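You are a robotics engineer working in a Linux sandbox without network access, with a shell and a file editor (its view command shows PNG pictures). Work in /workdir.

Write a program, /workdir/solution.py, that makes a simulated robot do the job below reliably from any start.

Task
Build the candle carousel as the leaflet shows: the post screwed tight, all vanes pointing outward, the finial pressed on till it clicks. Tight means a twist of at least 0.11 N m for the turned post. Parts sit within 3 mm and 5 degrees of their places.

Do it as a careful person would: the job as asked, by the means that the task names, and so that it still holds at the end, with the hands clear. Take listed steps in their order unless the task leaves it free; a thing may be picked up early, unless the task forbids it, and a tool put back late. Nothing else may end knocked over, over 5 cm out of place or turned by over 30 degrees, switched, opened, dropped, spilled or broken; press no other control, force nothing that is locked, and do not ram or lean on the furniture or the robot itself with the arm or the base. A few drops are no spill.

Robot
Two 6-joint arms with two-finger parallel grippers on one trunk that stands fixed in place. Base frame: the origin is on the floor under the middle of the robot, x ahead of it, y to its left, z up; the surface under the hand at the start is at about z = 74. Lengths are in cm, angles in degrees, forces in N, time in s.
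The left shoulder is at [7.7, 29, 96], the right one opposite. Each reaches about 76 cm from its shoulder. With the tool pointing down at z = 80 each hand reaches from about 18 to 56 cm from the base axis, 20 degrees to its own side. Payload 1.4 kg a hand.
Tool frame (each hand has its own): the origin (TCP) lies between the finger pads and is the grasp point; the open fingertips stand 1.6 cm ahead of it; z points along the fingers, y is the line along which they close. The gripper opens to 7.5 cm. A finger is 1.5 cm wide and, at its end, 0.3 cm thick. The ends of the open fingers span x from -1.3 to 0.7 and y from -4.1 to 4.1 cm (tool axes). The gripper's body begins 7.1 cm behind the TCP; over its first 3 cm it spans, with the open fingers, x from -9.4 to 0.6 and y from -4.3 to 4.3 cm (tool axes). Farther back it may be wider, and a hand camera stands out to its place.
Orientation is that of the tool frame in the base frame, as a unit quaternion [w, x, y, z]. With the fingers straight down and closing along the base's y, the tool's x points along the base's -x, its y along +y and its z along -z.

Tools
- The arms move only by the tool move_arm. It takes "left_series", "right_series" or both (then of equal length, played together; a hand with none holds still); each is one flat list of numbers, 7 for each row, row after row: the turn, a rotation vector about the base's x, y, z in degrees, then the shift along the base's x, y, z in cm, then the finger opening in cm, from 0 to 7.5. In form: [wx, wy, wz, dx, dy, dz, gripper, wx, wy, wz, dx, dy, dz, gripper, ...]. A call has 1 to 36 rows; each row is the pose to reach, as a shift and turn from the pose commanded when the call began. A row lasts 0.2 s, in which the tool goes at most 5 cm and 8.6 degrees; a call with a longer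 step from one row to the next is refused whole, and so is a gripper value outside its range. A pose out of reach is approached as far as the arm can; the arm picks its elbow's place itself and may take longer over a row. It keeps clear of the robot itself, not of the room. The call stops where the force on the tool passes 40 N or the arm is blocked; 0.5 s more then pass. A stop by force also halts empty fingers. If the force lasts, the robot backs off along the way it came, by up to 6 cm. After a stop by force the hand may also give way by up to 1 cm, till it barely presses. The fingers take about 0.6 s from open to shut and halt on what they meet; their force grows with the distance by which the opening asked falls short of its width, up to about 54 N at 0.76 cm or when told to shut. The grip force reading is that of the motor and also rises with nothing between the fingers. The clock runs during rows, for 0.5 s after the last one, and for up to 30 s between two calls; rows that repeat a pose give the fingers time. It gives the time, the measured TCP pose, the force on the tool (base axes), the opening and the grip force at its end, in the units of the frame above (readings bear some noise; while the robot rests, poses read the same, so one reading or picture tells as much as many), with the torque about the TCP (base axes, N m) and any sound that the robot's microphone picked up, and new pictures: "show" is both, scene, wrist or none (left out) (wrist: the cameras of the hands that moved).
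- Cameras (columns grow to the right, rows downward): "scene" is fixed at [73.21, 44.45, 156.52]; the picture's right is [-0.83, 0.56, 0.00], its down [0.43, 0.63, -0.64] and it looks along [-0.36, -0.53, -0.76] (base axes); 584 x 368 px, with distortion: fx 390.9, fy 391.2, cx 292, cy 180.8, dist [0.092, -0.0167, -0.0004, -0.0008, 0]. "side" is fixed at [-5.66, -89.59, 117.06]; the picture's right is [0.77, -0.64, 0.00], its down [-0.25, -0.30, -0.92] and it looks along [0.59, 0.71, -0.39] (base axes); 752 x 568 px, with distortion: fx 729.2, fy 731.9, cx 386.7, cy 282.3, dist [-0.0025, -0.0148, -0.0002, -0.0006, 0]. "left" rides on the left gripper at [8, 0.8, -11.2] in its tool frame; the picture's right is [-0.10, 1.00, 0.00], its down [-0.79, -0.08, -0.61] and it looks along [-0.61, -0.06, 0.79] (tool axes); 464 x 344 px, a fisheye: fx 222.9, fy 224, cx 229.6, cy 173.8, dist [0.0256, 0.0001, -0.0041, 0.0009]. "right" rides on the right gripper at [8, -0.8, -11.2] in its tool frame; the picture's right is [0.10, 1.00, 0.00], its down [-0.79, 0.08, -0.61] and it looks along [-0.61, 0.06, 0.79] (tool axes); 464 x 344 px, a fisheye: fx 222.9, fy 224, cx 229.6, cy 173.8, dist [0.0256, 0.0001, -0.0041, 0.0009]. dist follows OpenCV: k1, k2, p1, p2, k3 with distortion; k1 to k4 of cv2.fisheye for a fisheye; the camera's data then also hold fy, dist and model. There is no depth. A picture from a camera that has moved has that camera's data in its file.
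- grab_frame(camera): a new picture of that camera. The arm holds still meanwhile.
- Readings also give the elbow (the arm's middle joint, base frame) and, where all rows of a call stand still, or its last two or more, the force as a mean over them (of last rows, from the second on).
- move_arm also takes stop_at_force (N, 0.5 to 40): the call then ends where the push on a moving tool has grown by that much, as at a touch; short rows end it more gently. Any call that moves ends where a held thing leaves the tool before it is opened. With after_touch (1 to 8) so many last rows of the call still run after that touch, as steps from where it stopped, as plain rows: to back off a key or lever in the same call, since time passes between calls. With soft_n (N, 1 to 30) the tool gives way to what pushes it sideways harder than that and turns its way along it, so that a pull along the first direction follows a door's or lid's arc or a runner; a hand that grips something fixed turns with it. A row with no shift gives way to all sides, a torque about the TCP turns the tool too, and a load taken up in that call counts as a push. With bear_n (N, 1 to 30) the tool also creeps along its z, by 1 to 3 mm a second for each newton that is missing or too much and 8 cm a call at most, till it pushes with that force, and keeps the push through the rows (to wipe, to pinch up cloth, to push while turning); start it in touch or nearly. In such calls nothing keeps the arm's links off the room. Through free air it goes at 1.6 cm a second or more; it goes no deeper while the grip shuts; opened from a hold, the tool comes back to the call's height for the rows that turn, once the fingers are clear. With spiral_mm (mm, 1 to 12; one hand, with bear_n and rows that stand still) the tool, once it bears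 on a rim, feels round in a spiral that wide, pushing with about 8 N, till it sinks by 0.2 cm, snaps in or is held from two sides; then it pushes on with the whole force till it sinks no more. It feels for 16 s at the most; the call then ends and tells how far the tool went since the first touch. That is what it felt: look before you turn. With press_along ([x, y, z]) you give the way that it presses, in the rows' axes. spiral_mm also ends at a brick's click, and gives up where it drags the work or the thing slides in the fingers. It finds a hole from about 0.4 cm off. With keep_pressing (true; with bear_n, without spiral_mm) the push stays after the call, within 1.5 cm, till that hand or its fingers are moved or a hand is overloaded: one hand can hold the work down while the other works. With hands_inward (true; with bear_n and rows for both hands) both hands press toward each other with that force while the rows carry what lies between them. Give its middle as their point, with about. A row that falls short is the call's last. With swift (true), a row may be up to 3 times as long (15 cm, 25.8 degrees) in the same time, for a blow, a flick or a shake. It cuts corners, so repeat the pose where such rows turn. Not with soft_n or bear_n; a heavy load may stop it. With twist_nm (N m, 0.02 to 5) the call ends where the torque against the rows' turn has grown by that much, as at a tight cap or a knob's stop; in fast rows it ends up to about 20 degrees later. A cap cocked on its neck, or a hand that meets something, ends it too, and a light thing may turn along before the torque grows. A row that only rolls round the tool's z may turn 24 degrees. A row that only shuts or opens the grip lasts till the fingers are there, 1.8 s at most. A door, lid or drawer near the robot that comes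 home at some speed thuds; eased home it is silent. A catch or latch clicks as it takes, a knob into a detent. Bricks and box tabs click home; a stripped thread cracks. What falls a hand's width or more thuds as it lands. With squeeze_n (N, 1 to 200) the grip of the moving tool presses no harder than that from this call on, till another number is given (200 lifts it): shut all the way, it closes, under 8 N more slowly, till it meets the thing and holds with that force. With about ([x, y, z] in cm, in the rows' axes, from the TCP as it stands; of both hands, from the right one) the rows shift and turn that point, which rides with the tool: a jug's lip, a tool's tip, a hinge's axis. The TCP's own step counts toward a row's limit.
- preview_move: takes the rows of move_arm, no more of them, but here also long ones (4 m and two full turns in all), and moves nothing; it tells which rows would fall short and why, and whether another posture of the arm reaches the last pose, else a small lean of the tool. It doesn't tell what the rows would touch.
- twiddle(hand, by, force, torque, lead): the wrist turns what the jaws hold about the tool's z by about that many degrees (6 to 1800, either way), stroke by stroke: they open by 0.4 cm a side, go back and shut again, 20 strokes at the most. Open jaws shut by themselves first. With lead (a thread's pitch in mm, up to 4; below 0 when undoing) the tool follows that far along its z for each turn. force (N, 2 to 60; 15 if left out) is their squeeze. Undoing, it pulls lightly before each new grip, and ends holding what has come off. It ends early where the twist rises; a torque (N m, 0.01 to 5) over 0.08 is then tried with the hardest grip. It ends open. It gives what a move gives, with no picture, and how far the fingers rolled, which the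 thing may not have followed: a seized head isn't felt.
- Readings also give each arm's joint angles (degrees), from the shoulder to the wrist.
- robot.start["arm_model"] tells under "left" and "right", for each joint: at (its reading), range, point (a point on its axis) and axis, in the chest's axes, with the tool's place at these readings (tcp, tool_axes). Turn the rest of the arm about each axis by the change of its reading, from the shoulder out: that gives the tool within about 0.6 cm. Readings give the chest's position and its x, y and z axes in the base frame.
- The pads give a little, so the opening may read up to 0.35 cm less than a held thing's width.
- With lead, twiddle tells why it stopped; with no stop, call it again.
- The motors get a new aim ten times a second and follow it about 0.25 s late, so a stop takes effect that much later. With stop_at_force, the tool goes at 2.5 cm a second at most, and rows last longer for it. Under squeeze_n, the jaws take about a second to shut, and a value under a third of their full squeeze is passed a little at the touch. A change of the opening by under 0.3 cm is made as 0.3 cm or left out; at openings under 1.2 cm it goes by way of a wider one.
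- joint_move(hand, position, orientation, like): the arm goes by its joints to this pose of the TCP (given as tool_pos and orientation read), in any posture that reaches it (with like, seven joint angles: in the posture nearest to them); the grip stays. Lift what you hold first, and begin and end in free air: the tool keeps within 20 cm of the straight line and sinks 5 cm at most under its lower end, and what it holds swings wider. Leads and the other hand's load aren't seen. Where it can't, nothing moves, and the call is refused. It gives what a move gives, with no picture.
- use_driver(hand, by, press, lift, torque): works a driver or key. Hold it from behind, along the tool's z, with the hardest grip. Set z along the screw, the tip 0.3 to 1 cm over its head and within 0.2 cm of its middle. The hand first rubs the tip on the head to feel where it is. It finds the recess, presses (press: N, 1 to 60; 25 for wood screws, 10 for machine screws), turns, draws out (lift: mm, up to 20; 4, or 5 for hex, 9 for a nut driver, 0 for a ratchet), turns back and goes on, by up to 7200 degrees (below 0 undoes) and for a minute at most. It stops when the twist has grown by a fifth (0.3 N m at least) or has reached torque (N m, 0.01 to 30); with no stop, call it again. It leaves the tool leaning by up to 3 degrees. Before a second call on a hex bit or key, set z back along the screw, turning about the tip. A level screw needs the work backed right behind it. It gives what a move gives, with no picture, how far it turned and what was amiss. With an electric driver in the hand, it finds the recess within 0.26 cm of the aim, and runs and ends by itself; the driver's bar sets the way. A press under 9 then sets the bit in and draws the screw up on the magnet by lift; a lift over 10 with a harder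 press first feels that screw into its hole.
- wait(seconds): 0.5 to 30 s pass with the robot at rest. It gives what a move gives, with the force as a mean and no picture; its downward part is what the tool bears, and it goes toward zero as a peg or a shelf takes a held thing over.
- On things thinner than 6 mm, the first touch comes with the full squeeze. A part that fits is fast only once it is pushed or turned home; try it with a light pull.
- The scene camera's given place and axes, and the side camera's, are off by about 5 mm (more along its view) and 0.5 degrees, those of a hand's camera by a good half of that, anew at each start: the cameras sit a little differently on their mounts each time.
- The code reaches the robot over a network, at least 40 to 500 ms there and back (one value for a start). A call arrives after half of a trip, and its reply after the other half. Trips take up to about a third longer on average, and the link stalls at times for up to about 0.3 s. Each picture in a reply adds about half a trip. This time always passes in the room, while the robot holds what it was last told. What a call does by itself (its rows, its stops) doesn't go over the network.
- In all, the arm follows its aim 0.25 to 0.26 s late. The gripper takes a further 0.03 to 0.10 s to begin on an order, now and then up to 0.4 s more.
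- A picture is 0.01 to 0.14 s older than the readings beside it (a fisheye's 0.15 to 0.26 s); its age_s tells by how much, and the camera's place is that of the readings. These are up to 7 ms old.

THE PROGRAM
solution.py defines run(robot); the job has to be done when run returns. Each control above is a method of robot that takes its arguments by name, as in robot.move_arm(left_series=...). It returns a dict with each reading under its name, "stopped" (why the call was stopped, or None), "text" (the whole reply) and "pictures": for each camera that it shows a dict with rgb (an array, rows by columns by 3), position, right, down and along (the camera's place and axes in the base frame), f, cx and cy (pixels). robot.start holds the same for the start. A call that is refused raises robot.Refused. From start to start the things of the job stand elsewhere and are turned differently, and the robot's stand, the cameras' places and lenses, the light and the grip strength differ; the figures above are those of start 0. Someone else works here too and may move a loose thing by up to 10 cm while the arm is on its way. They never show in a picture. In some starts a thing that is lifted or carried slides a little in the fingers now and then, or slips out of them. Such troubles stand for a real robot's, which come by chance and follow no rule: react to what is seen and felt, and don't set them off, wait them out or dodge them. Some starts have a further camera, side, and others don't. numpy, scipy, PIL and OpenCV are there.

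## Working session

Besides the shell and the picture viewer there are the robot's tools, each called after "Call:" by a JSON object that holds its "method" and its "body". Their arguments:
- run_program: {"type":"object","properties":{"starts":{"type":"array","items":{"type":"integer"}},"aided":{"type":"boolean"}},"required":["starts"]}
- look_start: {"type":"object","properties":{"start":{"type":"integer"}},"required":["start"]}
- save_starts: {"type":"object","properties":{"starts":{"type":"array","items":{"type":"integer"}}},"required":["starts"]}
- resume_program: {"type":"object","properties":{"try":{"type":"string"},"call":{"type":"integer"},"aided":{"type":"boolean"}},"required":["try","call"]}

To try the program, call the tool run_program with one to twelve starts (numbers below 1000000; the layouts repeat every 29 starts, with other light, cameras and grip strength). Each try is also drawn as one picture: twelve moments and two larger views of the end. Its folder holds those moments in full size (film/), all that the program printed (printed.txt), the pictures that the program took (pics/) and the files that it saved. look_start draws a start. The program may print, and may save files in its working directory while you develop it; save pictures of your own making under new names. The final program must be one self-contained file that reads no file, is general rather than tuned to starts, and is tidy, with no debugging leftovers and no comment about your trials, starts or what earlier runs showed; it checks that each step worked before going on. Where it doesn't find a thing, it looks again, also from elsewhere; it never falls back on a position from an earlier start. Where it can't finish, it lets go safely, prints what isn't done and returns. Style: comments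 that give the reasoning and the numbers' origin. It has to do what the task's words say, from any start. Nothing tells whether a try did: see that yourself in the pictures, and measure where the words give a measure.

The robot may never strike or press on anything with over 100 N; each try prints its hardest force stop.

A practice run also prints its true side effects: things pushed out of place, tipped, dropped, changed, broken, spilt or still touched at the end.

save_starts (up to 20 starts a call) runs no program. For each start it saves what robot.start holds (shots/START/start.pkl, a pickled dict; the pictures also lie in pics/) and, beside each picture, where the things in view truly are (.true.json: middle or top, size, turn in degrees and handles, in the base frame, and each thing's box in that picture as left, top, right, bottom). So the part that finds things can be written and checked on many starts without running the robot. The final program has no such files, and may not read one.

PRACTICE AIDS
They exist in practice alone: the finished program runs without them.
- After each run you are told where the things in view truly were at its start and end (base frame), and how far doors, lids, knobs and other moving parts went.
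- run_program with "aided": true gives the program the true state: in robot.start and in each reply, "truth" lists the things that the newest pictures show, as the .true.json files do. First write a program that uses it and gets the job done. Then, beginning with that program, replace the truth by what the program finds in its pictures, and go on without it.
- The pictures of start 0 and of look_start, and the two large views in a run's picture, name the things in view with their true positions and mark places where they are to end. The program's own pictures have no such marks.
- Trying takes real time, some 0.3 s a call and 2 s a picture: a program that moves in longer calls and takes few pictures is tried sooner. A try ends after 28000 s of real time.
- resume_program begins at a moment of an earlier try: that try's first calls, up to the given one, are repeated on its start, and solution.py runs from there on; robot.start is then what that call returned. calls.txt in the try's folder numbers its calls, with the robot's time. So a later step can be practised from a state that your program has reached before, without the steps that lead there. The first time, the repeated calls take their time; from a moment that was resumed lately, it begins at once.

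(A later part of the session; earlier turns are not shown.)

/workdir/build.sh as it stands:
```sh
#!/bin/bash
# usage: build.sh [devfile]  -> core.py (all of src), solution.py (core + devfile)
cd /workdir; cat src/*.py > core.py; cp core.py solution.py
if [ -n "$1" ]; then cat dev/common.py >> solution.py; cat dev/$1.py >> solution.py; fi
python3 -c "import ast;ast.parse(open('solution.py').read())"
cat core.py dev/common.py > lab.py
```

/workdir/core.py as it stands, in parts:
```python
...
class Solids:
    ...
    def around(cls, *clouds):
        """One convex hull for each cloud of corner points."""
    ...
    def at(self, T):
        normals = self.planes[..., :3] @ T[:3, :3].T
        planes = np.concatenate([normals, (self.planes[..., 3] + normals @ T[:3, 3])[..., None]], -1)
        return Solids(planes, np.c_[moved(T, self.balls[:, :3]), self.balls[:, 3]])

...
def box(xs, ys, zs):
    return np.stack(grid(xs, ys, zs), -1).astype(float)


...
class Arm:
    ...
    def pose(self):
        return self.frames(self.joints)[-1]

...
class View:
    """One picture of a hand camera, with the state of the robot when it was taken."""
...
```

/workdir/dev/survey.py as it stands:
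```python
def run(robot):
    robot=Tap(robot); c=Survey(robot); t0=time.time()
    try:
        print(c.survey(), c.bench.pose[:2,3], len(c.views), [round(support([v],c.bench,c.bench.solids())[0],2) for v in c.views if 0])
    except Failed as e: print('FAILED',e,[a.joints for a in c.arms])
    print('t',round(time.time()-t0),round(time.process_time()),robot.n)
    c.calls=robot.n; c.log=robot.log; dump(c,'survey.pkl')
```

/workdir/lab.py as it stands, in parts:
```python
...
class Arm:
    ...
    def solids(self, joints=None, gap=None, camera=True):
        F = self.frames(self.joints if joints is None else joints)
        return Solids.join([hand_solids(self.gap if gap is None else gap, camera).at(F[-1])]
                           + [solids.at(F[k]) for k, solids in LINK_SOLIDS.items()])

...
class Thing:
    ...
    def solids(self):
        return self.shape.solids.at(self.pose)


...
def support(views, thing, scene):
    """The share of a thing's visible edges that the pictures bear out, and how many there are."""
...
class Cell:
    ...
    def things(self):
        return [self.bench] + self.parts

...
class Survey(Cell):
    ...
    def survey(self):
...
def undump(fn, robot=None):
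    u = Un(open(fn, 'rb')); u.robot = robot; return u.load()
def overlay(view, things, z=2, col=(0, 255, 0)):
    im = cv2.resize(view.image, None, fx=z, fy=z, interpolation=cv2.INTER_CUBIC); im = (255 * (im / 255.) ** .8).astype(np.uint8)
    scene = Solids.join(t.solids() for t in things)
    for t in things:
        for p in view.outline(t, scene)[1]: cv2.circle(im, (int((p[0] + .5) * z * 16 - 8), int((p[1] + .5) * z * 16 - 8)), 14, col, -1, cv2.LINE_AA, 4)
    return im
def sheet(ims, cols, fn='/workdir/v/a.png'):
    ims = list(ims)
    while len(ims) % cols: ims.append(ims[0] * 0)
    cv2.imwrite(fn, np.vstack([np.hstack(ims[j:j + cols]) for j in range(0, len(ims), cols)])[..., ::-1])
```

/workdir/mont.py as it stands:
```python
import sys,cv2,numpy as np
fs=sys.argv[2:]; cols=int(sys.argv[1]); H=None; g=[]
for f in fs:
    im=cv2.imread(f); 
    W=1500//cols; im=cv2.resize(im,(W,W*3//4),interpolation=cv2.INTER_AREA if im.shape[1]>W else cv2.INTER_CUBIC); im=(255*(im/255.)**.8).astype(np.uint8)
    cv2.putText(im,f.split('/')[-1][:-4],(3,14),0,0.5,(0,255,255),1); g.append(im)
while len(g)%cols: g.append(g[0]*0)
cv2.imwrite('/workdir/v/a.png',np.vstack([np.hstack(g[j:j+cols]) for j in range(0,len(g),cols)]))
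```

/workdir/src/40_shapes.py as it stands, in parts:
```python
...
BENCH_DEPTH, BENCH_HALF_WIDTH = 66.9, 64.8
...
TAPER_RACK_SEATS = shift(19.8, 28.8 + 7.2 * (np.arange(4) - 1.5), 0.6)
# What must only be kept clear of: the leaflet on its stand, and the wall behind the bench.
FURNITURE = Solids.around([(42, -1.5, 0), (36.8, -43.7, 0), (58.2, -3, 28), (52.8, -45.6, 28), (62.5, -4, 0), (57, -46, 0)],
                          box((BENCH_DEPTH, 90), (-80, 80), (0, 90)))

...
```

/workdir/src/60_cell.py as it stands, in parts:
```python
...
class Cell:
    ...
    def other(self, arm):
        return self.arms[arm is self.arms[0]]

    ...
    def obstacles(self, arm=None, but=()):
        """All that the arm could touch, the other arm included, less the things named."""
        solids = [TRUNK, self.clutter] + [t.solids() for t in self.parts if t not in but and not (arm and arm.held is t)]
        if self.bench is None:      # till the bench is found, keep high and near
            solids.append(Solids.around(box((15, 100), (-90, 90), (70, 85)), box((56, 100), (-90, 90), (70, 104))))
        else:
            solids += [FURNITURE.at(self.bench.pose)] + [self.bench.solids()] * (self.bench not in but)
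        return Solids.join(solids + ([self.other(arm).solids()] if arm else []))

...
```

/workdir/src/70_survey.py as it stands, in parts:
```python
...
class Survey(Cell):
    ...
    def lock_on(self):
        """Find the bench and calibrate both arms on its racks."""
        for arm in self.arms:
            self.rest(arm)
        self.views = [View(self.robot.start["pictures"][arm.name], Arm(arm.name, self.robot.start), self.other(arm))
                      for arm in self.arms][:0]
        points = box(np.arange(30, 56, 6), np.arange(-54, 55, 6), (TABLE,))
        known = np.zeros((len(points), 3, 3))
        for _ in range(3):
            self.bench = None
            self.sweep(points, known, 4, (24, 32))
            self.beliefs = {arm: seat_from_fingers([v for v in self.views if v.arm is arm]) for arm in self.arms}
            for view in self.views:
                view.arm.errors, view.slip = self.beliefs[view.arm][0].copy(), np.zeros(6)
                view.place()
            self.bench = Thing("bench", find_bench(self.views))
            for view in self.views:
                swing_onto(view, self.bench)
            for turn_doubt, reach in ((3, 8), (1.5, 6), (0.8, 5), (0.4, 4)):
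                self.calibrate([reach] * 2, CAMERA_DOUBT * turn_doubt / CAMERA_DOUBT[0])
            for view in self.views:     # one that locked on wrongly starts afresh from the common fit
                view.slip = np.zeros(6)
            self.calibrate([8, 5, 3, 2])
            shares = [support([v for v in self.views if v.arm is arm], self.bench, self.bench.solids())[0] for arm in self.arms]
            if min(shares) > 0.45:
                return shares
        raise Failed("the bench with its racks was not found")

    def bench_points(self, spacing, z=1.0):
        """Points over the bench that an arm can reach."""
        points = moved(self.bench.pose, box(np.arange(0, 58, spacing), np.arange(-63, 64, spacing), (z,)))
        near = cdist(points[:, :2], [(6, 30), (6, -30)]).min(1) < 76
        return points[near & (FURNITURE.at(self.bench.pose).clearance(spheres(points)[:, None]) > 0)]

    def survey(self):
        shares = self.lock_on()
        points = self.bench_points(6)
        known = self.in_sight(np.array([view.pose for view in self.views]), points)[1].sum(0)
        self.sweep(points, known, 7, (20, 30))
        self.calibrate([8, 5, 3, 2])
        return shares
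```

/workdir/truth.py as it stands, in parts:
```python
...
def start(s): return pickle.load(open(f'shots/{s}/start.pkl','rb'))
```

```bash
cd /workdir && ls runs/011_start0/pics shots/0/pics; python3 mont.py 2 start0/pics/000_side.png runs/011_start0/pics/010_left.png runs/011_start0/pics/005_left.png start0/pics/000_left.png
```

```text
runs/011_start0/pics:
000_left.json
000_left.png
000_right.json
000_right.png
000_scene.json
000_scene.png
000_side.json
000_side.png
005_left.json
005_left.png
008_right.json
008_right.png
010_left.json
010_left.png
013_right.json
013_right.png

shots/0/pics:
000_left.json
000_left.png
000_left.true.json
000_right.json
000_right.png
000_right.true.json
000_scene.json
000_scene.png
000_scene.true.json
000_side.json
000_side.png
000_side.true.json
```

View /workdir/v/a.png

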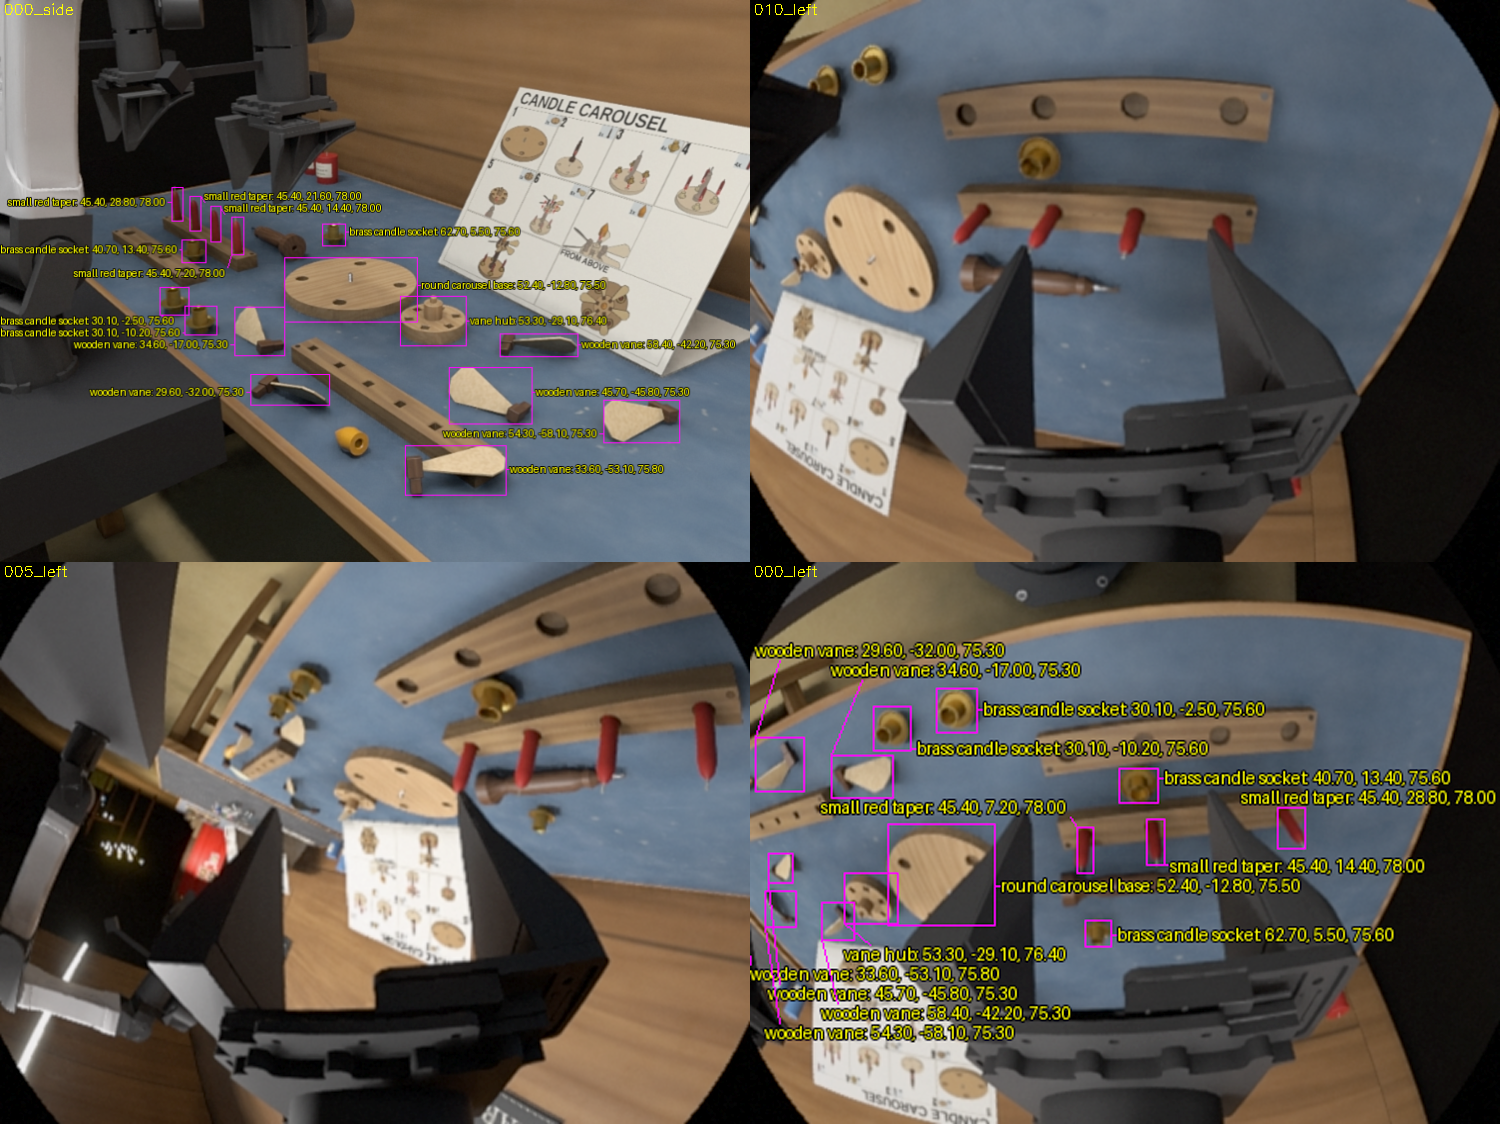

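```bash
cd /workdir && python3 - <<'E'
import cv2,numpy as np,os
ims=[]
for s in range(0,29):
    f=f'shots/{s}/pics/000_side.png'
    if os.path.exists(f):
        im=cv2.imread(f); ims.append((s,im))
print([s for s,_ in ims])
out=[]
for s,im in ims[:6]:
    im=(255*(im/255.)**.45).astype(np.uint8); im=cv2.resize(im,(600,452)); cv2.putText(im,str(s),(5,20),0,.7,(0,255,255),2); out.append(im)
cv2.imwrite('v/a.png',np.vstack([np.hstack(out[:3]),np.hstack(out[3:6])]))
E
```

```text
[0, 1, 2, 3, 4, 5, 6, 7, 8, 9, 10, 11, 12, 13, 14, 15, 16, 17, 18, 19, 20, 21, 22, 23, 24, 25, 26, 27, 28]
```

View /workdir/v/a.png

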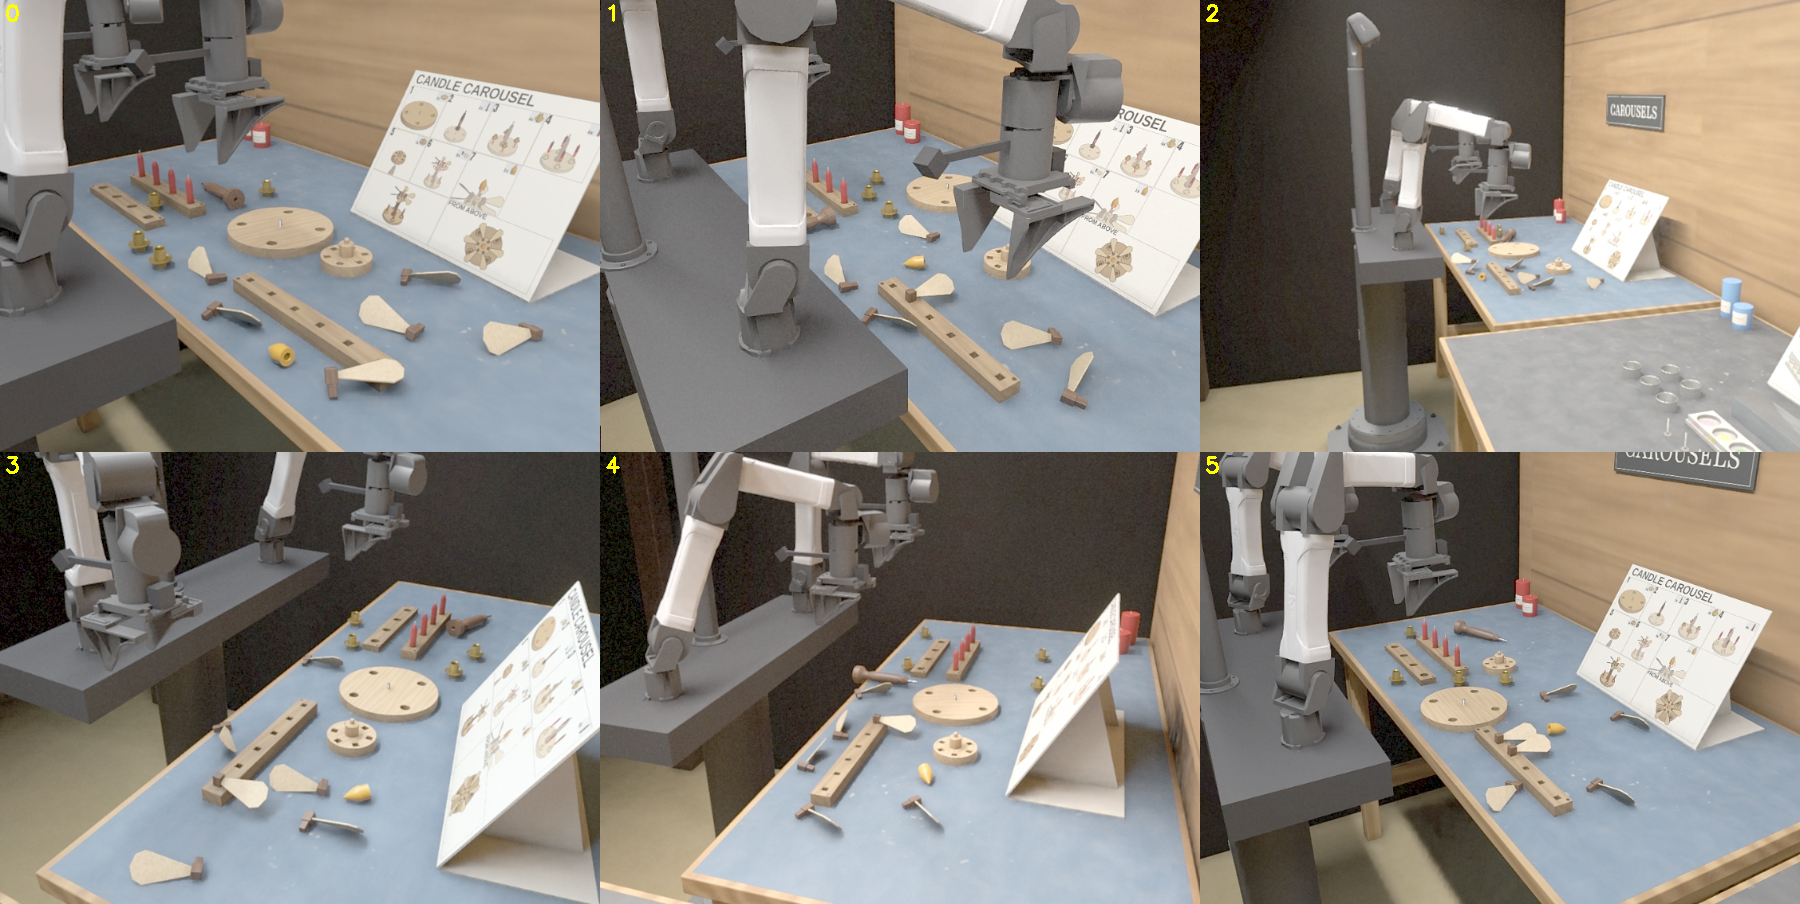

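```bash
cd /workdir && python3 - <<'E'
s=open('src/40_shapes.py').read()
s=s.replace("""# What must only be kept clear of: the leaflet on its stand, and the wall behind the bench.""","""# What must only be kept clear of: the leaflet on its stand, and the walls behind and left of the bench.""")
s=s.replace("""box((BENCH_DEPTH, 90), (-80, 80), (0, 90)))""","""box((BENCH_DEPTH, 90), (-80, 80), (0, 90)), box((-40, 90), (BENCH_HALF_WIDTH + 3, 90), (0, 90)))""")
open('src/40_shapes.py','w').write(s)
s=open('src/60_cell.py').read()
s=s.replace("""box((56, 100), (-90, 90), (70, 104))))""","""box((56, 100), (-90, 90), (70, 104)),
                                        box((0, 100), (50, 90), (70, 160))))""")
open('src/60_cell.py','w').write(s)
s=open('src/70_survey.py').read()
s=s.replace("""        self.views = [View(self.robot.start["pictures"][arm.name], Arm(arm.name, self.robot.start), self.other(arm))
                      for arm in self.arms][:0]
""","""        self.views = []
""")
open('src/70_survey.py','w').write(s)
E
./build.sh survey
```

```text
(no output)
```

Call:
{"method": "run_program", "body": {"starts": [0,1], "aided": true}}

```text
start 0: the program ran to its end; ended at 140 s after 50 calls; force stops 0; side effects: none; picture: runs/012_start0/film.png
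truly, at the start (base frame, cm): round carousel base middle [52.4, -12.8, 75.5], turned -4.0 degrees; brass candle socket middle [62.7, 5.5, 75.6], turned 167.0 degrees; small red taper middle [45.4, 28.8, 78.0], turned -90.0 degrees; brass candle socket middle [30.1, -2.5, 75.6], turned 57.0 degrees; small red taper middle [45.4, 21.6, 78.0], turned -90.0 degrees; brass candle socket middle [40.7, 13.4, 75.6], turned -101.0 degrees; small red taper middle [45.4, 14.4, 78.0], turned -90.0 degrees; brass candle socket middle [30.1, -10.2, 75.6], turned 79.0 degrees; small red taper middle [45.4, 7.2, 78.0], turned -90.0 degrees; vane hub middle [53.3, -29.1, 76.4], turned -92.0 degrees; wooden vane middle [34.6, -17.0, 75.3], turned 81.0 degrees; wooden vane middle [33.6, -53.1, 75.8], turned -33.0 degrees; wooden vane middle [45.7, -45.8, 75.3], turned 100.0 degrees; wooden vane middle [29.6, -32.0, 75.3], turned -76.0 degrees; wooden vane middle [58.4, -42.2, 75.3], turned -62.0 degrees; wooden vane middle [54.3, -58.1, 75.3], turned 164.0 degrees
truly, at the end (base frame, cm): round carousel base middle [52.4, -12.6, 75.5], turned -4.0 degrees; brass candle socket middle [62.7, 5.5, 75.6], turned 167.0 degrees; small red taper middle [45.4, 28.8, 78.0], turned -90.0 degrees; brass candle socket middle [30.1, -2.5, 75.6], turned 57.0 degrees; small red taper middle [45.4, 21.6, 78.0], turned -87.0 degrees; brass candle socket middle [40.7, 13.4, 75.6], turned -101.0 degrees; small red taper middle [45.4, 14.4, 78.0], turned -90.0 degrees; brass candle socket middle [30.1, -10.2, 75.6], turned 79.0 degrees; small red taper middle [45.4, 7.2, 78.0], turned -101.0 degrees; vane hub middle [53.7, -28.8, 76.4], turned -89.0 degrees; wooden vane middle [34.6, -17.0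, 75.3], turned 81.0 degrees; wooden vane middle [33.6, -53.1, 75.8], turned -33.0 degrees; wooden vane middle [45.7, -45.8, 75.3], turned 100.0 degrees; wooden vane middle [29.6, -32.0, 75.3], turned -76.0 degrees; wooden vane middle [58.4, -42.2, 75.3], turned -62.0 degrees; wooden vane middle [54.3, -58.1, 75.3], turned 164.0 degrees
[np.float64(0.8677543810450972), np.float64(0.8255389299917479)] [ 26.04 -10.9 ] 22 []
t 101 3 50

start 1: the program ran to its end; ended at 132 s after 49 calls; force stops 0; side effects: none; picture: runs/012_start1/film.png
truly, at the start (base frame, cm): round carousel base middle [64.1, 10.9, 75.5], turned 4.0 degrees; brass candle socket middle [47.0, 9.3, 75.6], turned -148.0 degrees; small red taper middle [40.4, 38.8, 78.0], turned -90.0 degrees; brass candle socket middle [27.6, 21.8, 75.7], turned 67.0 degrees; small red taper middle [40.4, 31.6, 78.0], turned -90.0 degrees; brass candle socket middle [47.8, 19.3, 75.6], turned 163.0 degrees; small red taper middle [40.4, 24.4, 78.0], turned -90.0 degrees; brass candle socket middle [54.1, 26.4, 75.6], turned 6.0 degrees; small red taper middle [40.4, 17.2, 78.0], turned -90.0 degrees; vane hub middle [53.4, -20.6, 76.4], turned -45.0 degrees; wooden vane middle [47.6, -1.0, 75.3], turned 105.0 degrees; wooden vane middle [35.2, -21.7, 76.4], turned 0.0 degrees; wooden vane middle [26.3, -23.5, 75.3], turned -66.0 degrees; wooden vane middle [26.5, -7.0, 75.3], turned 82.0 degrees; wooden vane middle [40.8, -48.1, 75.3], turned 26.0 degrees; wooden vane middle [41.8, -37.7, 75.3], turned 149.0 degrees
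truly, at the end (base frame, cm): round carousel base middle [64.1, 10.9, 75.5], turned 4.0 degrees; brass candle socket middle [47.0, 9.3, 75.6], turned -148.0 degrees; small red taper middle [40.5, 38.8, 78.0], turned -90.0 degrees; brass candle socket middle [27.6, 21.8, 75.7], turned 67.0 degrees; small red taper middle [40.4, 31.6, 78.0], turned -90.0 degrees; brass candle socket middle [47.8, 19.3, 75.6], turned 163.0 degrees; small red taper middle [40.4, 24.4, 78.0], turned -90.0 degrees; brass candle socket middle [54.1, 26.4, 75.6], turned 6.0 degrees; small red taper middle [40.4, 17.2, 78.0], turned -90.0 degrees; vane hub middle [53.4, -20.6, 76.4], turned -45.0 degrees; wooden vane middle [47.6, -1.0, 75.3], turned 105.0 degrees; wooden vane middle [35.2, -21.7, 76.4], turned 0.0 degrees; wooden vane middle [26.3, -23.5, 75.3], turned -66.0 degrees; wooden vane middle [26.5, -7.0, 75.3], turned 82.0 degrees; wooden vane middle [40.8, -48.1, 75.3], turned 26.0 degrees; wooden vane middle [41.8, -37.7, 75.3], turned 149.0 degrees
[np.float64(0.8574042397015695), np.float64(0.7799410367390199)] [21.23 -1.02] 22 []
t 94 4 49
```

```bash
cd /workdir && python3 - <<'E'
from lab import *
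c=undump('runs/012_start1/survey.pkl')
for a in c.arms: print(a.errors.reshape(5,6), a.lead)
print(np.array([np.r_[v.slip,support([v],c.bench,c.bench.solids())] for v in c.views]))
sheet([overlay(v,c.things(),1) for v in c.views[6:22]],4)
E
```

```text
[[-0.31 -1.48 -0.03  0.09  0.01 -0.32]
 [ 0.11  0.71 -0.06 -0.66  0.89  3.98]
 [ 0.   -0.01  0.01  0.46  0.5   0.  ]
 [-0.26  0.22  0.05  0.08 -0.21  0.19]
 [-0.16 -0.04 -0.05 -0.18 -0.14 -0.04]] [[-0.44 -1.23 -1.31 -1.39 -1.   -0.59]
 [ 0.55  1.33  0.7   1.33  0.93  0.89]]
[[-0.05 -0.95  0.12 -0.1  -0.02 -0.18]
 [ 0.49  0.66 -0.66 -0.89  2.95  2.3 ]
 [-0.    0.03  0.02  0.65  0.71 -0.  ]
 [-0.08  0.08 -0.03  0.01 -0.18 -0.09]
 [-0.17 -0.05 -0.02 -0.12 -0.15 -0.09]] [[-0.47 -1.39 -1.22 -1.06 -0.98 -0.8 ]
 [ 0.55  1.29  0.74  1.08  0.92  1.15]]
[[ -0.07   0.15  -0.13   0.04  -0.05  -0.07   0.89 300.6 ]
 [ -0.11  -0.1    0.03  -0.02   0.02  -0.02   0.81 290.2 ]
 [  0.02   0.05   0.     0.04  -0.01   0.     0.85 235.2 ]
 [  0.05   0.06   0.04  -0.03  -0.    -0.11   0.92 180.2 ]
 [  0.03  -0.07  -0.11  -0.1   -0.05  -0.02   0.83 119.2 ]
 [ -0.05  -0.05   0.08  -0.03  -0.02  -0.01   0.71 372.2 ]
 [ -0.09  -0.07  -0.14   0.01   0.04  -0.06   0.83 293.8 ]
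 [ -0.05  -0.07   0.1   -0.01   0.02   0.01   0.77 362.  ]
 [  0.05   0.11  -0.09   0.02  -0.1   -0.04   0.69 361.8 ]
 [  0.06   0.11  -0.12   0.04  -0.03  -0.04   0.58 277.8 ]
 [  0.06  -0.2   -0.15   0.11  -0.01  -0.07   0.82  90.  ]
 [ -0.13   0.05   0.07  -0.11   0.01  -0.     0.87  95.6 ]
 [ -0.01  -0.01   0.02  -0.08  -0.03   0.02   0.67  47.8 ]
 [ -0.07  -0.08  -0.05   0.03  -0.    -0.03   0.44 314.6 ]
 [  0.03  -0.11   0.5   -0.05  -0.03  -0.01   0.71 173.4 ]
 [ -0.01  -0.    -0.09   0.02   0.01   0.01   0.76 300.8 ]
 [ -0.06   0.07  -0.06   0.04   0.04  -0.02   0.84 369.6 ]
 [  0.08   0.04   0.08   0.03  -0.    -0.01   0.69 274.8 ]
 [  0.04  -0.07   0.09  -0.01  -0.07  -0.05   0.62 313.4 ]
 [ -0.02  -0.05  -0.08   0.1   -0.04  -0.04   0.93  93.8 ]
 [ -0.01   0.03   0.08   0.05   0.01  -0.     0.8  385.2 ]
 [  0.03   0.04  -0.11   0.01  -0.03  -0.01   0.56 245.6 ]]
```

View /workdir/v/a.png

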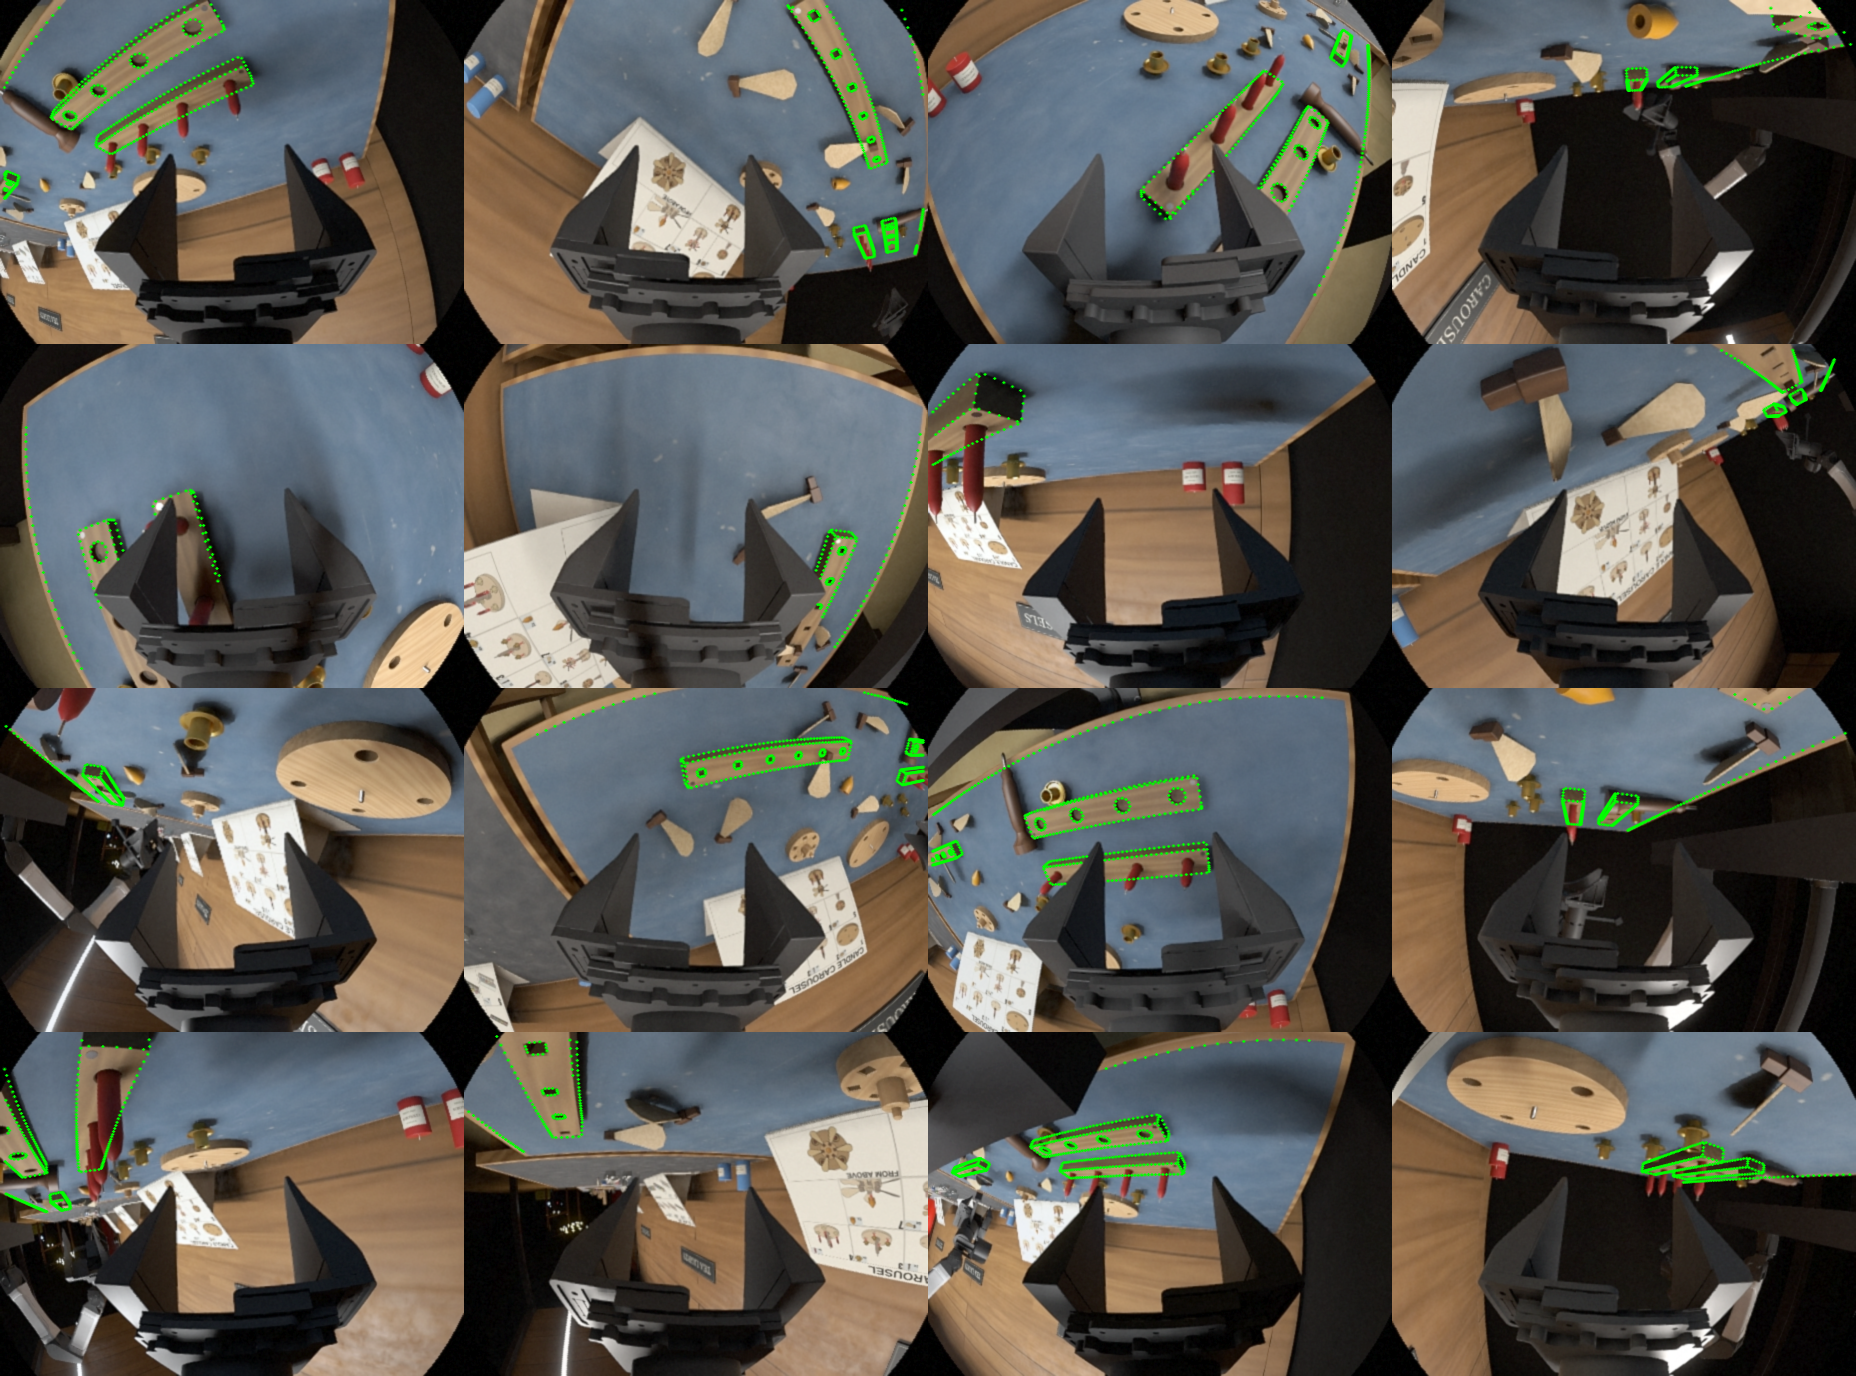

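```bash
cd /workdir && python3 - <<'E'
s=open('src/70_survey.py').read()
s=s.replace("""        shares = self.lock_on()
        points = self.bench_points(6)
""","""        shares = self.lock_on()
        # Till the parts are known, the whole layer that they may fill is kept clear of.
        self.clutter = Solids.around(box((-10, BENCH_DEPTH), (-70, 70), (0, 8.5))).at(self.bench.pose)
        points = self.bench_points(6)
""")
open('src/70_survey.py','w').write(s)
s=open('dev/survey.py').read()
s=s.replace("print(c.survey(), c.bench.pose[:2,3], len(c.views), [round(support([v],c.bench,c.bench.solids())[0],2) for v in c.views if 0])","print(np.array(c.survey()), c.bench.pose[:2,3], len(c.views))")
open('dev/survey.py','w').write(s)
E
./build.sh survey; cat truth.py; python3 - <<'E'
import sys; sys.path.insert(0,'/workdir')
import numpy as np, truth
for s in range(29):
    th=truth.things(s)
    if s==0: print(th[0] if isinstance(th,list) else list(th.items())[0])
    break
E
```

```text
import json,glob,pickle
def things(s):
    out=[]
    for f in sorted(glob.glob(f'shots/{s}/pics/*.true.json')):
        for t in json.load(open(f))['things']:
            if not any(o['name']==t['name'] and o['centre']==t['centre'] for o in out): out.append(t)
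    return sorted(out,key=lambda t:t['name'])
def start(s): return pickle.load(open(f'shots/{s}/start.pkl','rb'))
{'name': 'brass candle socket', 'centre': [62.7, 5.5, 75.6], 'size': [3.8, 3.8, 3.3], 'yaw': 167.0, 'tilt': 0, 'foot_top_z': [74.0, 77.3], 'box': [207, 219, 223, 235]}
```

```bash
cd /workdir && python3 - <<'E'
import numpy as np, truth
for s in range(29):
    th=truth.things(s)
    v=[(t['tilt'],t['foot_top_z'][1]) for t in th if 'vane' in t['name'] and 'hub' not in t['name'] and not 80<t['tilt']<85]
    so=[t['tilt'] for t in th if 'socket' in t['name'] and t['tilt']>0]
    b=[t['centre'][:2] for t in th if 'base' in t['name']]
    print(s,len(th),b,v,so)
E
```

```text
0 16 [[52.4, -12.8]] [(29, 78.3)] []
1 16 [[64.1, 10.9]] [(2, 78.3)] [6]
2 16 [[49.4, -2.4]] [] []
3 16 [[52.6, -2.8]] [(2, 78.3)] []
4 16 [[54.3, 4.8]] [(2, 78.3)] [6]
5 16 [[42.8, -12.8]] [(2, 78.3), (2, 78.3)] []
6 16 [[55.4, -6.2]] [] []
7 16 [[50.3, -11.6]] [] []
8 16 [[66.9, 26.3]] [(2, 78.3)] [6]
9 16 [[47.5, 4.3]] [(2, 78.3)] []
10 16 [[49.4, -2.6]] [(2, 78.3)] [14]
11 16 [[56.9, -7.6]] [(41, 78.2)] []
12 16 [[59.1, -0.5]] [(15, 77.9), (12, 77.8)] [16]
13 16 [[48.0, 0.9]] [(2, 78.3)] []
14 16 [[61.1, 0.0]] [] []
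15 16 [[70.4, 2.0]] [(28, 78.2)] []
16 16 [[54.0, -5.7]] [] []
17 16 [[44.1, -18.6]] [(14, 77.9)] []
18 16 [[56.7, -16.6]] [(29, 78.2)] []
19 16 [[44.5, -3.5]] [] []
20 16 [[47.4, -4.4]] [(2, 78.3)] []
21 16 [[48.4, -11.0]] [] []
22 16 [[47.9, -13.8]] [] []
23 16 [[50.1, 5.1]] [(2, 78.3)] []
24 16 [[58.6, -9.5]] [] []
25 16 [[38.0, -5.3]] [(2, 78.3), (2, 78.3)] []
26 16 [[53.9, 1.4]] [(45, 78.2)] []
27 16 [[39.6, 1.0]] [(2, 78.3)] []
28 16 [[51.8, 7.6]] [] []
```

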